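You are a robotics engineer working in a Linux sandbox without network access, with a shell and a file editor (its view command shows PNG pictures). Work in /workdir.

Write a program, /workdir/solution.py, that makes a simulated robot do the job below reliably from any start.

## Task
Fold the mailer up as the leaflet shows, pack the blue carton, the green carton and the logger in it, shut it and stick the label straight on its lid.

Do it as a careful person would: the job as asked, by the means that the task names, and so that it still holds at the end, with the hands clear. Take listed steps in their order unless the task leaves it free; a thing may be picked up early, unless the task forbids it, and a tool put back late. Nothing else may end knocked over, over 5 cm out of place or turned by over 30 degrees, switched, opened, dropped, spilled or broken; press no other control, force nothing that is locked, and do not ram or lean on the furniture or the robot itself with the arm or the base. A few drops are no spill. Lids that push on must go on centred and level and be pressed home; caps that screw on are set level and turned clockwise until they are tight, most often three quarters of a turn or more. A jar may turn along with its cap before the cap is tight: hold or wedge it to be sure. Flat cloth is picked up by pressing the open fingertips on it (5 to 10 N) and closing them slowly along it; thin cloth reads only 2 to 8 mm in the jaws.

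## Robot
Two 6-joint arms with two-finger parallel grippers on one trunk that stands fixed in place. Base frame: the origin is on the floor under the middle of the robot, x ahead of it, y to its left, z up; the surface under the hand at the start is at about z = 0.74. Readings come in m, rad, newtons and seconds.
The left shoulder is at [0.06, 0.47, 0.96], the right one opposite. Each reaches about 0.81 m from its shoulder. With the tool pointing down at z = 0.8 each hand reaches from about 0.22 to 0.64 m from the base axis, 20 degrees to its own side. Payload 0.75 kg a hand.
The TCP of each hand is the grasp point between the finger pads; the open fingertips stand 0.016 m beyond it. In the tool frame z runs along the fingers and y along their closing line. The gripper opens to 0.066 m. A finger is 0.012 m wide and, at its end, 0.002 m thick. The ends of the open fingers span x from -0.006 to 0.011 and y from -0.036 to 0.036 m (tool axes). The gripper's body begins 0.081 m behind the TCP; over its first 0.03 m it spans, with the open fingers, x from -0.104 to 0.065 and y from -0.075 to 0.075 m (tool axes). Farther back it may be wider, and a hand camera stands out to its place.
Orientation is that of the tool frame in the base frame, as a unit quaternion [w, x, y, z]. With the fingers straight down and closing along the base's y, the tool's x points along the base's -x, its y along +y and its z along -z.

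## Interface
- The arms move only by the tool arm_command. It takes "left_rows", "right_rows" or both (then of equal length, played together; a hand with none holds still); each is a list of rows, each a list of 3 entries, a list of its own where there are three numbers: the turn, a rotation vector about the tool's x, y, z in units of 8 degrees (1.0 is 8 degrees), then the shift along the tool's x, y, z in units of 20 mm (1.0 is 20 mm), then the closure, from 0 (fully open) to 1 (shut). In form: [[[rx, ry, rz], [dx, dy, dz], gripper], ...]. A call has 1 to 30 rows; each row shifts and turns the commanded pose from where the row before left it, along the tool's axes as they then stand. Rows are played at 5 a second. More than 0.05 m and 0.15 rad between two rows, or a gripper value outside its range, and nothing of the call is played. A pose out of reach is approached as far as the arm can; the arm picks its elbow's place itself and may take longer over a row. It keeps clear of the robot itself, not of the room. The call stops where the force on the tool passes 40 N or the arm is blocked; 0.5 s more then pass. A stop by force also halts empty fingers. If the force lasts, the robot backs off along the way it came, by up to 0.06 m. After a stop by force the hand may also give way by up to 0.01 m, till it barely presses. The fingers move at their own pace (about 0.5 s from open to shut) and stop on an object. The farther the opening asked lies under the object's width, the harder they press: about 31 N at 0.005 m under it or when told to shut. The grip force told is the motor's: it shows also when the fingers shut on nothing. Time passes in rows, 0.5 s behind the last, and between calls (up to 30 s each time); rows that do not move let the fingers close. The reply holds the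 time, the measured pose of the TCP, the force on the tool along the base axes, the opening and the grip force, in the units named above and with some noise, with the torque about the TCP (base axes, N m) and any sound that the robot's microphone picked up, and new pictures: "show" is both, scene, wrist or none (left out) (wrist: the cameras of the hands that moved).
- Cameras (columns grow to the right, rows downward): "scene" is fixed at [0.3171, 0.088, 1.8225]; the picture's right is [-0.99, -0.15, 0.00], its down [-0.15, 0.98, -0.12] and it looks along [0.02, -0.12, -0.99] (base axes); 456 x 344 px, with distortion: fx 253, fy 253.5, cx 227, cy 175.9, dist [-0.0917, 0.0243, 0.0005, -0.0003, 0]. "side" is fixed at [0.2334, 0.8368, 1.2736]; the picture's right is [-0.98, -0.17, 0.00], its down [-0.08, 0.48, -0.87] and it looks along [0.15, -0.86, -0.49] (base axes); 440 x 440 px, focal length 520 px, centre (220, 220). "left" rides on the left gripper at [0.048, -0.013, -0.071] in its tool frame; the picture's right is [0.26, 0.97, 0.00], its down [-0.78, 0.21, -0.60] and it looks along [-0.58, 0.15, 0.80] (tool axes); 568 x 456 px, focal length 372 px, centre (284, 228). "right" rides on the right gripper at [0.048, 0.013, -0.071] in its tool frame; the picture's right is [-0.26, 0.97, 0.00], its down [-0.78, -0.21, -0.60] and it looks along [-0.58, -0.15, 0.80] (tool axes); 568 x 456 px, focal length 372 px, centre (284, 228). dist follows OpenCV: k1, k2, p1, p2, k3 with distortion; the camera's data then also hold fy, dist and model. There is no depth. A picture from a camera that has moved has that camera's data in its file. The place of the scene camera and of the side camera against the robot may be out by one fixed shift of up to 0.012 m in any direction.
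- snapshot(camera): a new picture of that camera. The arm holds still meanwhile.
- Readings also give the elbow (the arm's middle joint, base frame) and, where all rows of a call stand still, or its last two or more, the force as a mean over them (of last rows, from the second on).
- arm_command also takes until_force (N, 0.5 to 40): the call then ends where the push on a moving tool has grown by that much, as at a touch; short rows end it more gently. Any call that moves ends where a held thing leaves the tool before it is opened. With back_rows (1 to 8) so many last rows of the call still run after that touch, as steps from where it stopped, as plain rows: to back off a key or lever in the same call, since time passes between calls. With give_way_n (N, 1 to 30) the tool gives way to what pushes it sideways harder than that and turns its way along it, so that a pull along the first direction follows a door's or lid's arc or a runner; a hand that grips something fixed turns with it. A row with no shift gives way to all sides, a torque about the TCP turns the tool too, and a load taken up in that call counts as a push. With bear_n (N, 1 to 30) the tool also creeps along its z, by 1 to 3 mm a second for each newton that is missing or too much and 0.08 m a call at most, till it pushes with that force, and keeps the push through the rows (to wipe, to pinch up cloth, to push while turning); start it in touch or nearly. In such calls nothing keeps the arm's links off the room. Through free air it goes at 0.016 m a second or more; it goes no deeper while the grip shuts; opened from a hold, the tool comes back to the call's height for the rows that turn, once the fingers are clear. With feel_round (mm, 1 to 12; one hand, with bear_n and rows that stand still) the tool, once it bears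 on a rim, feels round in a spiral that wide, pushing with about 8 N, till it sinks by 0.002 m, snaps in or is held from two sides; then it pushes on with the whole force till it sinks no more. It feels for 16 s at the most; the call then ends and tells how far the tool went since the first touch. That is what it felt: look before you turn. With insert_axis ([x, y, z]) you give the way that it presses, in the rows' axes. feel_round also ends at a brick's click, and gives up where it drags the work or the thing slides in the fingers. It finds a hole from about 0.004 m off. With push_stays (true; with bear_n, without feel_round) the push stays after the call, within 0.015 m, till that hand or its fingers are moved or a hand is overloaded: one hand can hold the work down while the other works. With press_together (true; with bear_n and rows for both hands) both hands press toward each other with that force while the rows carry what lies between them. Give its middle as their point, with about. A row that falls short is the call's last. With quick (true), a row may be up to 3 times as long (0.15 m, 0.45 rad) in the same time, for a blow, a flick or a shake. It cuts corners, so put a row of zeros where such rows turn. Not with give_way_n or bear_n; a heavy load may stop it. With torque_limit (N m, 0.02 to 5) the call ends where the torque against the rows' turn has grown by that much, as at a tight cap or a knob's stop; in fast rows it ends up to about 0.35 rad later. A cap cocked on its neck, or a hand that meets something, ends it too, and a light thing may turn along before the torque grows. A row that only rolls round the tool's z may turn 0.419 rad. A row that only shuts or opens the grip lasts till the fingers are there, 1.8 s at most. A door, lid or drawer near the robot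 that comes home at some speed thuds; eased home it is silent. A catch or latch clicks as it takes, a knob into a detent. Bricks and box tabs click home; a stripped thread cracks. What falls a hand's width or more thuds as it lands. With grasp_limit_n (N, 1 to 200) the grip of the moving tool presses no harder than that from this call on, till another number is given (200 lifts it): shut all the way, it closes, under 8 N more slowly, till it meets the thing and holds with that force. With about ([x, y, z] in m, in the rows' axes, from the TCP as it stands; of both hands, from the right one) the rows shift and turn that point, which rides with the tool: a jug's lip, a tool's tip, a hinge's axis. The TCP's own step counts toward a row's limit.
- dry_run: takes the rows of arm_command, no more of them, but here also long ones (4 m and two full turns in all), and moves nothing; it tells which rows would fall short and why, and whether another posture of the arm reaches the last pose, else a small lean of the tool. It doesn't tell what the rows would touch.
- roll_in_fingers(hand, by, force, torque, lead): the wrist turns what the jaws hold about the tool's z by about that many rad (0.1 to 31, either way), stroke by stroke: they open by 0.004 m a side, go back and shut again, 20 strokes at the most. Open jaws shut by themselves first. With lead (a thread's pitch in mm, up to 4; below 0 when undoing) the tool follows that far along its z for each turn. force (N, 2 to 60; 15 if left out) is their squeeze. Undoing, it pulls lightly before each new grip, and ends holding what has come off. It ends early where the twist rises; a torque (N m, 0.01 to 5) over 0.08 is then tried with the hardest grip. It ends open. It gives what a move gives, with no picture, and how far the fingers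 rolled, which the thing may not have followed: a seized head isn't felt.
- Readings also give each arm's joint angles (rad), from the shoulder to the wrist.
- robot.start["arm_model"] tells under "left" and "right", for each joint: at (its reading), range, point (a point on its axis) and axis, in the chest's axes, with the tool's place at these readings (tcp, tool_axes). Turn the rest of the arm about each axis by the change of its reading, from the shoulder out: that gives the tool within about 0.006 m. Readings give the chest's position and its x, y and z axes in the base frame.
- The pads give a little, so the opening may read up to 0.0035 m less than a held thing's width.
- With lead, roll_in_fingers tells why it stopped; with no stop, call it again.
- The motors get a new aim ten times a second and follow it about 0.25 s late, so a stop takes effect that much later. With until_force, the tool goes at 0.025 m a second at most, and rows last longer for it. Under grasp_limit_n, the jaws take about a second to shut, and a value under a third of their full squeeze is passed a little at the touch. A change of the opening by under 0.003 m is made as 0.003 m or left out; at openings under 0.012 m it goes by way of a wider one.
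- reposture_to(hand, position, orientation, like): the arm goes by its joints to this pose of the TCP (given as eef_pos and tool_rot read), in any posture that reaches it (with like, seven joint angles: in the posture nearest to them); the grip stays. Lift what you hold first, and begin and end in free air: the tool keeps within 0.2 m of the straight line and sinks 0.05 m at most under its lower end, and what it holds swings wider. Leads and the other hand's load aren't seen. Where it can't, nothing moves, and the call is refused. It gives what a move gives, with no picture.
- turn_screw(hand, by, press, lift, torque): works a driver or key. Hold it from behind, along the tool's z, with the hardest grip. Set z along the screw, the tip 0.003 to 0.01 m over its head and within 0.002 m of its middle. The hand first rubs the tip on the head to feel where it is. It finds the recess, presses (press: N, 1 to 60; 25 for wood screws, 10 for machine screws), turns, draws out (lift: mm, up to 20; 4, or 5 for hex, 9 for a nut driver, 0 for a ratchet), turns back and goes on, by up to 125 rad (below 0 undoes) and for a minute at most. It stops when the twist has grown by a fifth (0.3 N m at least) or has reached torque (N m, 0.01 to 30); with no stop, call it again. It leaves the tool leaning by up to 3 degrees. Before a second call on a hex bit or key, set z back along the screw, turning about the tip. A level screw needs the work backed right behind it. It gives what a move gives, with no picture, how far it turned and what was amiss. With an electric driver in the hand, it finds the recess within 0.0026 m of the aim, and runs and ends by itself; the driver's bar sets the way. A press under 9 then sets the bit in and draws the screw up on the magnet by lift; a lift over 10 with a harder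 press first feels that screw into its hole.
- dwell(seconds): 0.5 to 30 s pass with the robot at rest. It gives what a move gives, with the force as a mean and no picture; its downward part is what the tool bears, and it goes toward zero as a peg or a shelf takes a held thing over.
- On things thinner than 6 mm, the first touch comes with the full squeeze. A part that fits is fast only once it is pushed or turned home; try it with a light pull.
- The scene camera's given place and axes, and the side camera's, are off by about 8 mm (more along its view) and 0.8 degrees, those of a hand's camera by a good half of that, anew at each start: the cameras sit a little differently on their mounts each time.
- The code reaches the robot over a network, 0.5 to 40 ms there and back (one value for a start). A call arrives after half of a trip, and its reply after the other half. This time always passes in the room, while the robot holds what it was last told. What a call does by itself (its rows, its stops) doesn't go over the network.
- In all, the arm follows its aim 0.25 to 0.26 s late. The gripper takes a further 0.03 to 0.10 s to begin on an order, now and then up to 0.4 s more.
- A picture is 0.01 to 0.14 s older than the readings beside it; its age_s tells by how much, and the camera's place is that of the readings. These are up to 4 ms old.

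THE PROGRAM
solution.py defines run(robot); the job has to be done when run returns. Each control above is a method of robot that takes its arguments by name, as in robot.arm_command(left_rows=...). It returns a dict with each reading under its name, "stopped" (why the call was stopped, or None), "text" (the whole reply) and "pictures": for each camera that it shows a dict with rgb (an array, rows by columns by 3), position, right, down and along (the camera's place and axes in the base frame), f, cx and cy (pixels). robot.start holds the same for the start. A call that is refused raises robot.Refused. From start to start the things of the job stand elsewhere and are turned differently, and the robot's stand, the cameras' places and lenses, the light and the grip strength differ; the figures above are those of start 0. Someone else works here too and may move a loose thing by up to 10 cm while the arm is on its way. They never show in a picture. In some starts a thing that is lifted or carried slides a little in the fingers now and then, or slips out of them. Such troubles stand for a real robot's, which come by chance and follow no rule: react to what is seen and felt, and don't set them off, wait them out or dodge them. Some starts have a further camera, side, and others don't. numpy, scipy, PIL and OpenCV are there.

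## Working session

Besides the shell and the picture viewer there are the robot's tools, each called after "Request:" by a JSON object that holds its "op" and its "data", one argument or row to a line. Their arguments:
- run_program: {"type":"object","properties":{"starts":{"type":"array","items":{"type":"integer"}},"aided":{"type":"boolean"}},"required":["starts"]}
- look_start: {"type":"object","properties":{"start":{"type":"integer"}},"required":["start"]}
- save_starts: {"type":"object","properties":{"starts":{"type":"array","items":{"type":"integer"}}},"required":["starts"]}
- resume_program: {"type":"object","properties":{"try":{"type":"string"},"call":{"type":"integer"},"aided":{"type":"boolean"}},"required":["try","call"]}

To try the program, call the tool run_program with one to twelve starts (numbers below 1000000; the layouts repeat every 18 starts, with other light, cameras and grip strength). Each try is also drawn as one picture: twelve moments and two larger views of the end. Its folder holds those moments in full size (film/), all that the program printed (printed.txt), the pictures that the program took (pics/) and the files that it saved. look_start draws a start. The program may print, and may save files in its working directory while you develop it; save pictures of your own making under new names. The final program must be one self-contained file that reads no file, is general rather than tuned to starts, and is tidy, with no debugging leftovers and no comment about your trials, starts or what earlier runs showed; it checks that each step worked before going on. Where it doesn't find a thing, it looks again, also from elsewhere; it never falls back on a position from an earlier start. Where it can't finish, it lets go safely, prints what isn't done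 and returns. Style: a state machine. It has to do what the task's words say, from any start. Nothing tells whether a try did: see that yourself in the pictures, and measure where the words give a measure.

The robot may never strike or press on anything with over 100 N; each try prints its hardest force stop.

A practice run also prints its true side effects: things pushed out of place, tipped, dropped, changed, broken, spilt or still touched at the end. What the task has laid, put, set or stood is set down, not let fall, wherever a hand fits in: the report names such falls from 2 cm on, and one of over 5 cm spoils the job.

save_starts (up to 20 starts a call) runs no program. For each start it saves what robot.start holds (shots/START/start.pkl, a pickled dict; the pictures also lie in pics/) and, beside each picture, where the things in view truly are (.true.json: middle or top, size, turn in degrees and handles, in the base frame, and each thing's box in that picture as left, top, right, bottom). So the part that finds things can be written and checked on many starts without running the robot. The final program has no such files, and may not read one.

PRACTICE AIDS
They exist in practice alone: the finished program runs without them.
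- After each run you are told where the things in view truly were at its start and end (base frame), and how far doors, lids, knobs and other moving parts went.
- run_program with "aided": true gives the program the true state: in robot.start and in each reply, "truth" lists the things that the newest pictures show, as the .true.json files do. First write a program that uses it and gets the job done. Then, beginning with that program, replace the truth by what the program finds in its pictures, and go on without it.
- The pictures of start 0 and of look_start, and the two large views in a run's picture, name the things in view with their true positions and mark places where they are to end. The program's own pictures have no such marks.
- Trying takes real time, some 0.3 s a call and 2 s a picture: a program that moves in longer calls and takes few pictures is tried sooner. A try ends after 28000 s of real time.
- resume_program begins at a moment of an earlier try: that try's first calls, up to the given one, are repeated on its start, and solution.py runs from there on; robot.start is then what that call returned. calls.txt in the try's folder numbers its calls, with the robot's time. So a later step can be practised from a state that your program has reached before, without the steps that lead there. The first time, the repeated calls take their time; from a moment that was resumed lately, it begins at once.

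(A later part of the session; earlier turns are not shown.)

```bash
cd /workdir; cat dev/p1_base.py dev/p2_arm.py
```

```text
import re
from collections import namedtuple
from functools import partial

import cv2
import numpy as np
from scipy.optimize import least_squares
from scipy.spatial.transform import Rotation

HANDS = ('left', 'right')
SIDE = {'left': 1, 'right': -1}
OTHER = {'left': 'right', 'right': 'left'}
X, Y, Z = np.eye(3)
DOWN = np.diag([-1.0, 1.0, -1.0])
TABLE = 0.74
CARD = 0.0028
OPEN = 0.066
TIP = 0.016


class Setback(Exception):
    """An attempt at a step has to be broken off."""


class Trouble(Exception):
    """A step did not work and cannot be mended."""


# ---------------------------------------------------------------- geometry

def unit(v):
    v = np.asarray(v, float)
    return v / np.linalg.norm(v)


def from_rotvec(v):
    return cv2.Rodrigues(np.asarray(v, float))[0]


def to_rotvec(R):
    return Rotation.from_matrix(R).as_rotvec()


def from_quat(q):
    return Rotation.from_quat([q[1], q[2], q[3], q[0]]).as_matrix()


def rot(axis, degrees):
    return from_rotvec(unit(axis) * np.radians(degrees))


def frame(z, y):
    """Tool orientation with the fingers along z and the closing line as near to y as it can be."""
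    z = unit(z)
    y = unit(np.asarray(y, float) - z * np.dot(y, z))
    return np.column_stack([np.cross(y, z), y, z])


def wrap(degrees, period=360.0):
    return (degrees + period / 2) % period - period / 2


def mm(*values):
    return np.array(values, float) / 1000


def cos_sin(degrees):
    return np.cos(np.radians(degrees)), np.sin(np.radians(degrees))


def origin(place):
    """The point on the table under a place, which is (x, y, yaw in degrees)."""
    return np.array([place[0], place[1], TABLE])


# ---------------------------------------------------------------- the blank

def make_blank():
    """Each panel's parent, a point and the axis of its crease, and its outline on the flat blank.

    The mailer's frame has u toward the lid, v to the left and its origin under the middle of the floor.
    """
    def mirrored(half):
        return half + [(u, -v) for u, v in reversed(half)]

    panels = {
        'floor': (None, (0, 0), (0, 1), mirrored([(-54, 95.8), (54, 95.8)])),
        'front': ('floor', (-54, 0), (0, 1),
                  mirrored([(-54, 92.4), (-108.8, 92.4), (-108.8, 12), (-101, 8.5), (-98, 3)])),
        'back': ('floor', (54, 0), (0, -1), mirrored([(54, 92.4), (108.9, 92.4)])),
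        'lid': ('back', (108.9, 0), (0, -1), mirrored([(108.9, 84.4), (214.3, 84.4)])),
        'tuck': ('lid', (214.3, 0), (0, -1),
                 mirrored([(214.3, 80), (240, 80), (249, 78), (256, 73), (261, 66), (263, 58)]))}
    ear = [(56.8, 92.4), (56.8, 138), (61, 142), (91, 142), (105.3, 118), (107, 92.4)]
    wing = [(112, 84.4), (114, 93), (121, 104), (137, 119), (156.5, 130), (191, 130), (207, 84.4)]
    inner = [(51, 157.4), (48.5, 210.6), (38, 210.6), (36.5, 213.4), (20, 213.4), (18.5, 210.6)]
    for side, s in SIDE.items():
        for name, parent, v, outline in (
                ('back ear', 'back', 92.4, ear),
                ('front ear', 'front', 92.4, [(-u, v) for u, v in ear]),
                ('wing', 'lid', 84.4, wing),
                ('outer', 'floor', 95.8, [(-55, 95.8), (55, 95.8), (55, 150.8), (-55, 150.8)]),
                ('top', side + ' outer', 150.8, [(-51, 150.8), (51, 150.8), (51, 157.4), (-51, 157.4)]),
                ('inner', side + ' top', 157.4, inner + [(-u, v) for u, v in reversed(inner)])):
            panels[side + ' ' + name] = (parent, (0, s * v), (s, 0), [(u, s * v) for u, v in outline])
    half = CARD * 500
    return {name: (parent, mm(*point, half), np.array([*axis, 0.0]), np.array([mm(u, v, half) for u, v in outline]))
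            for name, (parent, point, axis, outline) in panels.items()}


BLANK = make_blank()


def panel_poses(angles):
    """Turn and shift that take each panel from the flat blank to its place, for crease angles in degrees."""
    poses = {'floor': (np.eye(3), np.zeros(3))}
    for name, (parent, point, axis, _) in BLANK.items():
        if parent:
            R, t = poses[parent]
            fold = from_rotvec(axis * np.radians(angles.get(name, 0.0)))
            poses[name] = (R @ fold, t + R @ (point - fold @ point))
    return poses


def outline_samples(outline, step=0.005):
    """Points along an outline, and its counter-clockwise direction at each."""
    ahead = np.roll(outline, -1, 0)
    sense = np.sign(np.cross(outline, ahead)[:, 2].sum())
    points, directions = [], []
    for a, b in zip(outline, ahead):
        count = max(1, round(np.linalg.norm(b - a) / step))
        points += [a + (b - a) * (i + 0.5) / count for i in range(count)]
        directions += [unit(b - a) * sense] * count
    return np.array(points), np.array(directions)


SAMPLES = {name: outline_samples(panel[3]) for name, panel in BLANK.items()}


# ---------------------------------------------------------------- the arms

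JOINTS = [0, 1, 3, 4, 5, 6]
FRICTION = mm(2.2, 1.5, 7.2, 1.8, 2.8, 1.8)     # rad by which a joint trails its command
LOADED = mm(0.0, 1.65, 0.0, 0.0, 0.0, 0.0)      # more of that for each N m of the arm's weight
SAG = mm(0.0, 2.2, 2.0, 4.0, 2.5, 1.0)          # rad by which a joint yields to each N m of that weight
STIFFNESS = np.array([80.0, 250, 200, 70, 60, 12])     # N m for each rad
NO_PUSH = np.zeros(3)

Pose = namedtuple('Pose', 'p R opening push', defaults=[NO_PUSH])


class Arm:
    """Kinematics of one arm, its calibration, and an estimate of the command that it holds."""

    def __init__(self, start, hand):
        model, chest = start['arm_model'][hand], np.array(start['chest position'])
        self.hand = hand
        self.at = np.array(model['at'])[JOINTS]
        self.range = np.array(model['range'])[JOINTS]
        self.points = np.array(model['point'])[JOINTS] + chest
        self.axes = np.array([unit(model['axis'][i]) for i in JOINTS])
        self.tcp = np.array(model['tcp']) + chest
        self.tool = Rotation.from_matrix(np.array(model['tool_axes']).T).as_matrix()
        self.offset = np.zeros(6)
        along = unit([-0.578, SIDE[hand] * 0.153, 0.8016])
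        right = unit(np.cross(along, Z))
        self.mount = (np.column_stack([right, np.cross(along, right), along]), mm(48, -SIDE[hand] * 12.7, -72))
        self.read(start)
        self.restart()
        self.opening = self.width

    def chain(self, q):
        R, t, points, axes = np.eye(3), np.zeros(3), [], []
        for point, axis, angle in zip(self.points, self.axes, q - self.at):
            points.append(R @ point + t)
            axes.append(R @ axis)
            turn = from_rotvec(axis * angle)
            t = t + R @ (point - turn @ point)
            R = R @ turn
        return R @ self.tcp + t, R @ self.tool, np.array(points), np.array(axes)

    def solve(self, p, R, q):
        """Joint angles near q that give the pose, and by how much they miss it."""
        for _ in range(60):
            p0, R0, points, axes = self.chain(q)
            error = np.r_[p - p0, 0.2 * to_rotvec(R @ R0.T)]
            if np.linalg.norm(error) < 2e-5:
                break
            J = np.vstack([np.cross(axes, p0 - points).T, 0.2 * axes.T])
            step = J.T @ np.linalg.solve(J @ J.T + 1e-5 * np.eye(6), error)
            q = np.clip(q + step * min(1.0, 0.3 / np.abs(step).max()), self.range[:, 0], self.range[:, 1])
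        return q, np.linalg.norm(error)

    def posture(self, p, R):
        """Joint angles, elbow up, for any number of poses, and the distance from the shoulder to the wrist."""
        upper, lower, hand = 0.3059, 0.3, 0.2
        reach = p - hand * R[..., 2] - self.points[1]
        span = np.linalg.norm(reach, axis=-1)
        level = np.hypot(reach[..., 0], reach[..., 1])
        out = reach * [1, 1, 0] / level[..., None]
        rise = np.arctan2(reach[..., 2], level) + np.arccos(np.clip((upper ** 2 + span ** 2 - lower ** 2) / (2 * upper * span), -1, 1))
        bend = np.arccos(np.clip((span ** 2 - upper ** 2 - lower ** 2) / (2 * upper * lower), -1, 1))
        forearm = out * np.cos(rise - bend)[..., None] + Z * np.sin(rise - bend)[..., None]
        axis = np.cross(forearm, R[..., 2])

        def turn(a, b, about):
            return -SIDE[self.hand] * np.arctan2((np.cross(a, b) * about).sum(-1), (a * b).sum(-1))

        return np.stack([turn(X, out, Z), 1.3734 - rise, bend + 0.1974, turn(np.cross(Z, out), axis, forearm),
                         np.arccos((forearm * R[..., 2]).sum(-1)), turn(axis, R[..., 1], R[..., 2])], -1), span

    def strain(self, p, R):
        """How near poses are to what the arm can do: under 0 is at ease, 1 is at a limit."""
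        q, span = self.posture(p, R)
        return np.max([(span - 0.568) / 0.022, (0.19 - span) / 0.04, (0.42 - q[..., 4]) / 0.16, (q[..., 4] - 2.0) / 0.15,
                       (np.abs(q[..., 3]) - 2.5) / 0.35, (np.abs(q[..., 5]) - 2.75) / 0.2], 0)

    def raised(self, p, R, height):
        """The position lifted to the height, and drawn toward the shoulder as far as that takes."""
        p = np.array([p[0], p[1], max(p[2], height)])
        while self.posture(p, R)[1] > 0.58:
            p -= 0.003 * unit((p - 0.2 * R[:, 2] - self.points[1]) * [1, 1, 0])
        return p

    def softness(self, q):
        """How far each joint sags, and how far it trails."""
        p, R, points, axes = self.chain(q)
        weights = ((1, 7.8, (points[1] + 2 * points[2]) / 3), (2, 7.4, (points[2] + points[4]) / 2),
                   (5, 8.8, 0.6 * points[4] + 0.4 * p - 0.01 * R[:, 0]))
        load = sum(w * np.cross(axes, c - points)[:, 2] * (np.arange(6) <= last) for last, w, c in weights)
        return SAG * load, FRICTION + LOADED * np.abs(load)

    def restart(self):
        """After a stop, the command lies where the arm is."""
        self.aim, self.wound, self.command = self.q, self.q, self.q + self.softness(self.q)[0]
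        self.lean, self.push, self.trust, self.planted = np.zeros(6), NO_PUSH, 0, False

    def read(self, reply):
        hand = self.hand
        self.q = self.solve(np.array(reply[hand + '_eef_pos']), from_quat(reply[hand + '_tool_rot']),
                            np.array(reply[hand + '_joint angles'])[JOINTS])[0]
        self.width = reply[hand + '_gripper_width']
        self.force = np.array(reply[hand + '_wrist_force'])

    def pose(self):
        """Where the tool truly is."""
        return self.chain(self.q + self.offset)[:2]

    def aimed(self):
        """Where the tool was last sent."""
        return self.chain(self.aim + self.offset)[:2]

    def camera(self):
        p, R = self.pose()
        return R @ self.mount[0], p + R @ self.mount[1]

    def settle(self, before):
        """After a move through free air, the joints' friction tells where the command must lie."""
        sag, friction = self.softness(self.q)
        self.trust += 1
        lag = self.command - sag - self.q
        sliding = (np.abs(self.q - before) > 0.002) & (np.abs(self.lean) > 0.9)
        lag += max(0.3, 1 / self.trust) * (np.where(sliding, self.lean * friction, np.clip(lag, -friction, friction)) - lag)
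        self.command = self.q + sag + lag

    def rows(self, poses):
        """Rows that take the true tool through the poses, led ahead by the joints' friction, sag and push."""
        q, wound, lean, rows, plan = self.aim, self.wound, self.lean, [], []
        p0, R0 = self.chain(self.command)[:2]
        for p, R, opening, push in poses:
            q, miss = self.solve(p, R, q + self.offset)
            if miss > 0.002:
                raise Setback(f'the {self.hand} hand cannot reach {np.round(p, 3)}')
            points, axes = self.chain(q)[2:]
            q = q - self.offset
            goal = q + np.cross(axes, p + TIP * R[:, 2] - points) @ push / STIFFNESS
            wound, lean = goal, lean if self.planted else np.clip(lean + (goal - wound) / 0.0008, -1, 1)
            sag, friction = self.softness(q)
            command = wound + lean * friction + sag
            p1, R1 = self.chain(command)[:2]
            rows.append([(to_rotvec(R0.T @ R1) / np.radians(8)).tolist(), (R0.T @ (p1 - p0) / 0.02).tolist(),
                         float(np.clip(1 - opening / OPEN, 0, 1))])
            plan.append((q, wound, command, lean, push))
            p0, R0 = p1, R1
        return rows, plan


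class Body:
    """Both arms and the cameras."""

    def __init__(self, robot):
        self.robot = robot
        self.arms = {hand: Arm(robot.start, hand) for hand in HANDS}
        self.fixed = {name: camera_pose(picture) for name, picture in robot.start['pictures'].items()
                      if name not in HANDS}
        self.reply = robot.start

    def take(self, reply):
        self.reply = reply
        for arm in self.arms.values():
            arm.read(reply)

    def move(self, ways, step=0.025, turn=0.11, touching=False, rest=0, **options):
        """Take the hands, in step, through their waypoints: position, orientation, opening and, if any, push."""
        poses = {hand: [] for hand in ways}
        now = {hand: (*self.arms[hand].aimed(), self.arms[hand].opening, self.arms[hand].push) for hand in ways}
        for k in range(max(len(way) for way in ways.values())):
            goal = {hand: [a if b is None else b for a, b in zip(now[hand], (*way[min(k, len(way) - 1)], NO_PUSH))]
                    for hand, way in ways.items()}
            turns = {hand: to_rotvec(goal[hand][1] @ now[hand][1].T) for hand in ways}
            count = max(1, *(int(np.ceil(max(np.linalg.norm(goal[hand][0] - now[hand][0]) / step,
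                                             np.linalg.norm(goal[hand][3] - now[hand][3]) / 4,
                                             np.linalg.norm(turns[hand]) / turn) - 0.1)) for hand in ways))
            for hand in ways:
                (p0, R0, w0, f0), (p1, _, w1, f1) = now[hand], goal[hand]
                poses[hand] += [(p0 + (p1 - p0) * t, from_rotvec(turns[hand] * t) @ R0, w0 + (w1 - w0) * t, f0 + (f1 - f0) * t)
                                for t in np.arange(1, count + 1) / count]
            now = goal
        return self.play({hand: way + way[-1:] * rest for hand, way in poses.items()}, touching, options)

    def travel(self, goals, height):
        """Take the hands up to the height, over to their goals by the joints, and down."""
        ways = {}
        for hand, goal in goals.items():
            arm = self.arms[hand]
            p, R = arm.aimed()
            start = arm.solve(arm.raised(p, R, height), R, arm.aim + arm.offset)[0]
            above = arm.raised(goal.p, goal.R, height)
            end = arm.solve(above, goal.R, arm.posture(above, goal.R)[0])[0]
            way = [arm.chain(start + (end - start) * t)[:2] for t in np.linspace(0, 1, 9)]
            ways[hand] = [Pose(arm.raised(p, R, height - 0.01), R, arm.opening if k == 0 else goal.opening)
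                          for k, (p, R) in enumerate(way)] + [goal]
        return self.move(ways, step=0.03, turn=0.12)

    def play(self, poses, touching, options):
        """Send one row for each pose; go on where a call only ended because a flap gave way between the jaws."""
        while poses:
            plans = {hand: self.arms[hand].rows(way[:30]) for hand, way in poses.items()}
            before = {hand: self.arms[hand].q for hand in poses}
            self.take(self.robot.arm_command(**{hand + '_rows': plan[0] for hand, plan in plans.items()}, show='none', **options))
            stopped = self.reply['stopped']
            done = min(30, *(len(way) for way in poses.values()))
            gave = re.search(r'row (\d+).*held thing left', self.reply['text']) if touching else None
            if gave:
                done = min(done, int(gave[1]))
            for hand, way in poses.items():
                arm = self.arms[hand]
                arm.aim, arm.wound, arm.command, arm.lean, arm.push = plans[hand][1][done - 1]
                arm.last, arm.opening = way[done - 1], way[done - 1][2]
            if stopped or 'out of reach' in self.reply['text']:
                pressing = {hand: [arm.last] * 2 for hand, arm in self.arms.items() if arm.planted}
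                for hand in HANDS if stopped else poses:
                    self.arms[hand].restart()
                if not gave or (pressing and not self.play(pressing, False, {})):
                    return False
                for hand in pressing:
                    self.arms[hand].planted = True
                done -= done > 1
            elif not touching and done == max(len(way) for way in poses.values()):
                for hand in poses:
                    if not self.arms[hand].push.any():
                        self.arms[hand].settle(before[hand])
            poses = {hand: way[done:] for hand, way in poses.items() if way[done:]}
        return True

    def look(self, name):
        """A new picture, with the camera's calibrated pose."""
        picture = prepare(self.robot.snapshot(camera=name)['pictures'][name])
        picture['name'] = name
        if name in HANDS:
            picture['q'] = self.arms[name].q
        picture['pose'] = self.arms[name].camera() if name in HANDS else self.fixed[name]
        return picture
```

```bash
cd /workdir; cat dev/p3_see.py
```

```text
# ---------------------------------------------------------------- seeing

def camera_pose(picture):
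    return np.column_stack([picture['right'], picture['down'], picture['along']]), np.array(picture['position'], float)


def project(picture, pose, points):
    """Pixels of points, for a camera whose axes and place are given in the points' frame."""
    local = (points - pose[1]) @ pose[0]
    depth = np.maximum(local[..., 2], 0.01)
    x, y = local[..., 0] / depth, local[..., 1] / depth
    if 'dist' in picture:
        k1, k2, p1, p2, k3 = picture['dist']
        r = np.minimum(x * x + y * y, 2.0)
        x, y = x * k + 2 * p1 * x * y + p2 * (r + 2 * x * x), y * k + p1 * (r + 2 * y * y) + 2 * p2 * x * y
    return np.stack([picture['f'] * x + picture['cx'], picture.get('fy', picture['f']) * y + picture['cy']], -1) - 0.5


def sample(image, pixels, outside=None):
    shape = pixels.shape[:-1]
    grid = pixels.reshape(-1, shape[-1], 2).astype(np.float32)
    border = dict(borderMode=cv2.BORDER_REPLICATE) if outside is None else dict(borderValue=outside)
    return cv2.remap(image, grid[..., 0], grid[..., 1], cv2.INTER_LINEAR, **border).reshape(*shape, *image.shape[2:])


def prepare(picture):
    """Add the smoothed colours and the masks of the card and of the table top."""
    smooth = cv2.GaussianBlur(picture['rgb'].astype(np.float32), (0, 0), 0.8)
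    r, g, b = cv2.split(smooth)
    greenish = (g - r) / (g + r + 8)
    card = (greenish > 0.14) & (b > 0.5 * g) & (b < 1.15 * g)
    table = (g > 70) & (g > 0.93 * r) & (greenish < 0.14) & (b < 0.85 * g)
    return dict(picture, smooth=smooth, red=r, card=card.astype(np.float32), table=table.astype(np.float32))


def seen_from(place, pose):
    """A camera's pose in the frame of a thing that lies on the table at place = (x, y, yaw)."""
    R = rot(Z, place[2])
    return R.T @ pose[0], R.T @ (pose[1] - [place[0], place[1], TABLE])


def nudged(pose, shift, degrees):
    return from_rotvec(np.radians(degrees)) @ pose[0], pose[1] + shift


def silhouette(picture, pose, angles, names):
    """Outline points of the named panels that should show against the background, with pixels and normals."""
    poses = panel_poses(angles)
    height, width = picture['red'].shape
    mask = np.zeros((height, width), np.uint8)
    for name, (R, t) in poses.items():
        outline = BLANK[name][3] @ R.T + t
        if ((outline - pose[1]) @ pose[0][:, 2]).min() > 0.012:
            cv2.fillPoly(mask, [np.round(project(picture, pose, outline) * 8).astype(np.int32)], 1, shift=3)
    found, pixels, normals = [], [], []
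    for name in names:
        R, t = poses[name]
        flat, direction = SAMPLES[name]
        points = flat @ R.T + t
        pixel = project(picture, pose, points)
        along, outward, upward = (project(picture, pose, points + 1e-4 * d @ R.T) - pixel
                                  for d in (direction, np.cross(direction, Z), Z))
        normal = along[:, ::-1] * [-1, 1] / (np.linalg.norm(along, axis=1, keepdims=True) + 1e-12)
        normal *= np.sign((normal * outward).sum(1, keepdims=True))
        flat = flat + Z * CARD / 2 * np.sign((normal * upward).sum(1, keepdims=True))
        pixel = project(picture, pose, flat @ R.T + t)
        keep = (pixel > 3).all(1) & (pixel < [width - 4, height - 4]).all(1)
        keep &= (points - pose[1]) @ pose[0][:, 2] > 0.03
        keep &= sample(mask, pixel[:, None] + normal[:, None] * np.array([[2.5], [5], [9]])).max(1) == 0
        found.append((name, flat[keep]))
        pixels.append(pixel[keep])
        normals.append(normal[keep])
    return found, np.vstack(pixels), np.vstack(normals)


def find_edges(picture, pixels, normals, reach):
    """Distance along each normal to the step from card to table, and whether there is one."""
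    offsets = np.arange(-reach - 8, reach + 8.1, 0.5)
    lines = pixels[:, None] + normals[:, None] * offsets[:, None]
    red, card, table = (sample(picture[key], lines) for key in ('red', 'card', 'table'))
    k = np.arange(16, len(offsets) - 16)
    rise = (red[:, k + 2] - red[:, k - 2]) / (red[:, k + 2] + red[:, k - 2] + 200)
    inside = np.maximum.reduce([card[:, k - 6], card[:, k - 11], card[:, k - 16]]) > 0.5
    score = rise * (inside & (table[:, k + 6] > 0.5) & (rise > 0.03)) * (1 - 0.5 * (offsets[k] / (reach + 1)) ** 2)
    i, j = np.arange(len(pixels)), np.clip(score.argmax(1), 1, len(k) - 2)
    a, b, c = rise[i, j - 1], rise[i, j], rise[i, j + 1]
    return offsets[k][j] + 0.5 * np.clip(0.5 * (a - c) / np.minimum(a - 2 * b + c, -1e-6), -1, 1), score[i, j] > 0


def fit_outline(pictures, model, size, reaches, names=tuple(BLANK), extra=None, x=None):
    """Fit the mailer's outline to the pictures.

    model(x) gives the cameras' poses in the mailer's frame and the crease angles; x is in units of its
    own expected spread. Returns x, its covariance and the number of matching edge points in each picture.
    """
    x = np.zeros(size) if x is None else x
    for reach in reaches:
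        poses, angles = model(x)
        matches = []
        for picture, pose in zip(pictures, poses):
            found, pixels, normals = silhouette(picture, pose, angles, names)
            shift, good = find_edges(picture, pixels, normals, reach) if len(pixels) else (np.zeros(0), np.zeros(0, bool))
            matches.append((found, (pixels + normals * shift[:, None])[good], normals[good], good))

        def misfit(x):
            poses, angles = model(x)
            panels = panel_poses(angles)
            out = []
            for picture, pose, (found, targets, normals, good) in zip(pictures, poses, matches):
                points = np.vstack([flat @ panels[name][0].T + panels[name][1] for name, flat in found])[good]
                out.append(((project(picture, pose, points) - targets) * normals).sum(1))
            return np.concatenate(out + ([extra(x)] if extra else []))

        r = misfit(x)
        J = np.stack([(misfit(x + 1e-3 * e) - r) / 1e-3 for e in np.eye(size)], 1)
        step = np.zeros(size)
        for scale in (reach, reach / 2, reach / 3, reach / 4):
            weight = 1 / (1 + ((r + J @ step) / scale) ** 2) ** 2 / max(2.0, reach / 2) ** 2
            H = J.T @ (J * weight[:, None]) + np.eye(size)
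            step = -np.linalg.solve(H, J.T @ (weight * r) + x)
        x = x + step
    parts = np.split(np.abs(r + J @ step) < 1.5, np.cumsum([len(match[1]) for match in matches]))
    return x, np.linalg.inv(H), [int(part.sum()) for part in parts[:len(pictures)]]


def find_flat_blank(picture):
    """Place of the flat blank in a picture from above, and the share of it that shows."""
    step = 0.004
    xs, ys = np.arange(-0.1, 0.8, step), np.arange(-0.55, 0.55, step)
    pixels = project(picture, picture['pose'], np.stack(np.meshgrid(xs, ys, [TABLE + CARD], indexing='ij'), -1)[:, :, 0])
    evidence = sample(picture['card'] - picture['table'], pixels, 0)
    best = (-np.inf, None, 0)
    for yaw in range(-60, 61, 3):
        shape = np.zeros((141, 141), np.uint8)
        for panel in BLANK.values():
            cv2.fillPoly(shape, [np.round(((panel[3] @ rot(Z, yaw).T)[:, 1::-1] / step + 70) * 8).astype(np.int32)], 1, shift=3)
        score = cv2.matchTemplate(evidence, (2.0 * shape - cv2.dilate(shape, np.ones((11, 11)))).astype(np.float32), cv2.TM_CCORR)
        i, j = np.unravel_index(score.argmax(), score.shape)
        if score[i, j] > best[0]:
            best = (score[i, j], np.array([xs[i + 70], ys[j + 70], yaw]), (evidence[i:i + 141, j:j + 141][shape > 0] > 0).mean())
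    return best[1], best[2]


def align_camera(picture, place):
    """Pose of an uncalibrated camera in the frame of the flat blank, and the number of edge points that match."""
    pose = seen_from(place, picture['pose'])
    found, _, normals = silhouette(picture, pose, {}, tuple(BLANK))
    if len(normals) < 20:
        return pose, 0
    points = np.vstack([flat for _, flat in found])
    turns = np.stack(np.meshgrid(*[np.arange(-6, 6.1, 1.0)] * 2, np.arange(-6, 6.1, 2.0)), -1).reshape(-1, 3) @ pose[0].T
    pixels = np.array([project(picture, nudged(pose, 0, turn), points) for turn in turns])
    evidence = picture['card'] - picture['table']
    score = sum(sample(evidence, pixels - d * normals, 0) - sample(evidence, pixels + d * normals, 0) for d in (4, 9))
    pose = nudged(pose, 0, turns[score.sum(1).argmax()])
    x, _, counts = fit_outline([picture], lambda x: ([nudged(pose, x[:3] * 0.015, x[3:] * 3)], {}), 6, (20, 14, 9, 5, 3))
    return nudged(pose, x[:3] * 0.015, x[3:] * 3), counts[0]


def fingertip_outline():
    points, directions = [], []
    for s in (-1, 1):
        a, b, c, d = np.array([mm(7.5, 34, 16), mm(-2.9, 34, 16), mm(-13.5, 36.9, -14), mm(13.2, 49.6, -14)]) * [1, s, 1]
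        for start, end, count in ((d, a + mm(0, s * 1.2, 0), 14), (a, b, 8), (b, c, 14)):
            points.append(start + (end - start) * np.linspace(0.12, 0.88, count)[:, None])
            directions.append(np.tile((end - start) * s, (count, 1)))
    return np.vstack(points), np.vstack(directions)


def find_fingertips(arm, pictures):
    """The open fingers stay dark in all pictures: their outline tells how the camera sits on the hand."""
    picture = pictures[0]
    bright = np.max([p['smooth'][..., 1] for p in pictures], 0)
    R, p = arm.mount
    points, directions = fingertip_outline()

    def outline(shift):
        pixels = project(picture, (R, p + shift), points)
        along = project(picture, (R, p + shift), points + 1e-3 * directions) - pixels
        return pixels, along[:, ::-1] * [-1, 1] / np.linalg.norm(along, axis=1, keepdims=True)

    shifts = np.stack(np.meshgrid(*[np.arange(-0.0165, 0.017, 0.0015)] * 3), -1).reshape(-1, 3)
    pixels, normals = project(picture, (R, p), points - shifts[:, None]), outline(0)[1]
    level = np.log(bright + 30)
    shift = shifts[np.clip(sample(level, pixels + 4 * normals) - sample(level, pixels - 4 * normals), -0.4, 0.4).mean(1).argmax()]
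    for reach in (10, 6, 3):
        pixels, normals = outline(shift)
        offsets = np.arange(-reach, reach + 0.1, 0.25)
        lines = pixels[:, None] + normals[:, None] * offsets[:, None]
        rise = sample(bright, lines + normals[:, None]) - sample(bright, lines - normals[:, None])
        targets, normals = pixels + normals * offsets[rise.argmax(1)][:, None], normals * (rise.max(1, keepdims=True) > 10)
        shift = least_squares(lambda s: ((outline(s)[0] - targets) * normals).sum(1), shift, loss='soft_l1', x_scale=0.001).x
    return shift, lambda mount: ((project(picture, mount, points) - targets) * normals).sum(1)


def calibrate(body, pictures, place):
    """Joint offsets, camera mounts and the blank's place, from pictures of the flat blank."""
    aligned = [(picture, *align_camera(picture, place)) for picture in pictures]
    aligned = [(picture, pose) for picture, pose, count in aligned if count > 60]
    if any(sum(picture['name'] == hand for picture, _ in aligned) < 3 for hand in HANDS):
        return None
    tips = {hand: find_fingertips(body.arms[hand], [p for p in pictures if p['name'] == hand]) for hand in HANDS}
    joint_spread = np.radians([1.2, 0.6, 0.6, 2.5, 1.5, 2.0])

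    def unpack(x):
        arms = {}
        for hand, part in zip(HANDS, (x[3:15], x[15:27])):
            arms[hand] = (part[:6] * joint_spread, nudged(body.arms[hand].mount, part[6:9] * 0.006, part[9:] * 0.4))
        return place + x[:3] * [0.02, 0.02, 3], arms

    def misfit(x):
        where, arms = unpack(x)
        out = [x] + [tips[hand][1](arms[hand][1]) / 2 for hand in HANDS]
        for picture, seen in aligned:
            if picture['name'] in HANDS:
                offset, mount = arms[picture['name']]
                p, R = body.arms[picture['name']].chain(picture['q'] + offset)[:2]
                pose, spread = seen_from(where, (R @ mount[0], p + R @ mount[1])), (0.001, 0.001, 0.004)
            else:
                pose, spread = seen_from(where, picture['pose']), (0.01, 0.01, 0.02)
            turn = seen[0] @ pose[0].T
            out += [(pose[1] - turn.T @ seen[1]) / spread[0] / 1.5, (pose[1] - seen[1]) / spread[1] / 1.5, to_rotvec(turn) / spread[2]]
        return np.concatenate(out)

    x = np.zeros(27)
    x[9:12], x[21:24] = (tips[hand][0] / 0.006 for hand in HANDS)
    x = least_squares(misfit, x, max_nfev=10).x
    where, arms = unpack(least_squares(misfit, x, loss='soft_l1', max_nfev=20).x)
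    for hand in HANDS:
        body.arms[hand].offset, body.arms[hand].mount = arms[hand]
    for picture, _ in aligned:
        if picture['name'] not in HANDS:
            def model(x):
                return [seen_from(where, nudged(picture['pose'], x[:3] * 0.008, x[3:] * 0.8))], {}
            x = fit_outline([picture], model, 6, (10, 6, 4, 3, 3))[0]
            body.fixed[picture['name']] = nudged(picture['pose'], x[:3] * 0.008, x[3:] * 0.8)
    return where


def fit_mailer(pictures, place, angles, free=(), reaches=(14, 9, 5, 3, 3), names=tuple(BLANK), spread=(0.008, 0.008, 3), slack=10.0):
    """Refine the mailer's place and the free crease angles; also their spreads and the matching edge points."""
    count = len(free)

    def unpack(x):
        return place + x[:3] * spread, {**angles, **{name: angles.get(name, 0.0) + slack * d for name, d in zip(free, x[3:])}}

    def model(x):
        where, folded = unpack(x)
        return [seen_from(where, nudged(picture['pose'], part[:3] * 0.001, part[3:] * (0.25 if picture['name'] in HANDS else 0.03)))
                for picture, part in zip(pictures, x[3 + count:].reshape(-1, 6))], folded

    x, covariance, counts = fit_outline(pictures, model, 3 + count + 6 * len(pictures), reaches, names)
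    return (*unpack(x), dict(zip(free, slack * np.sqrt(np.diag(covariance)[3:]))), counts)
```

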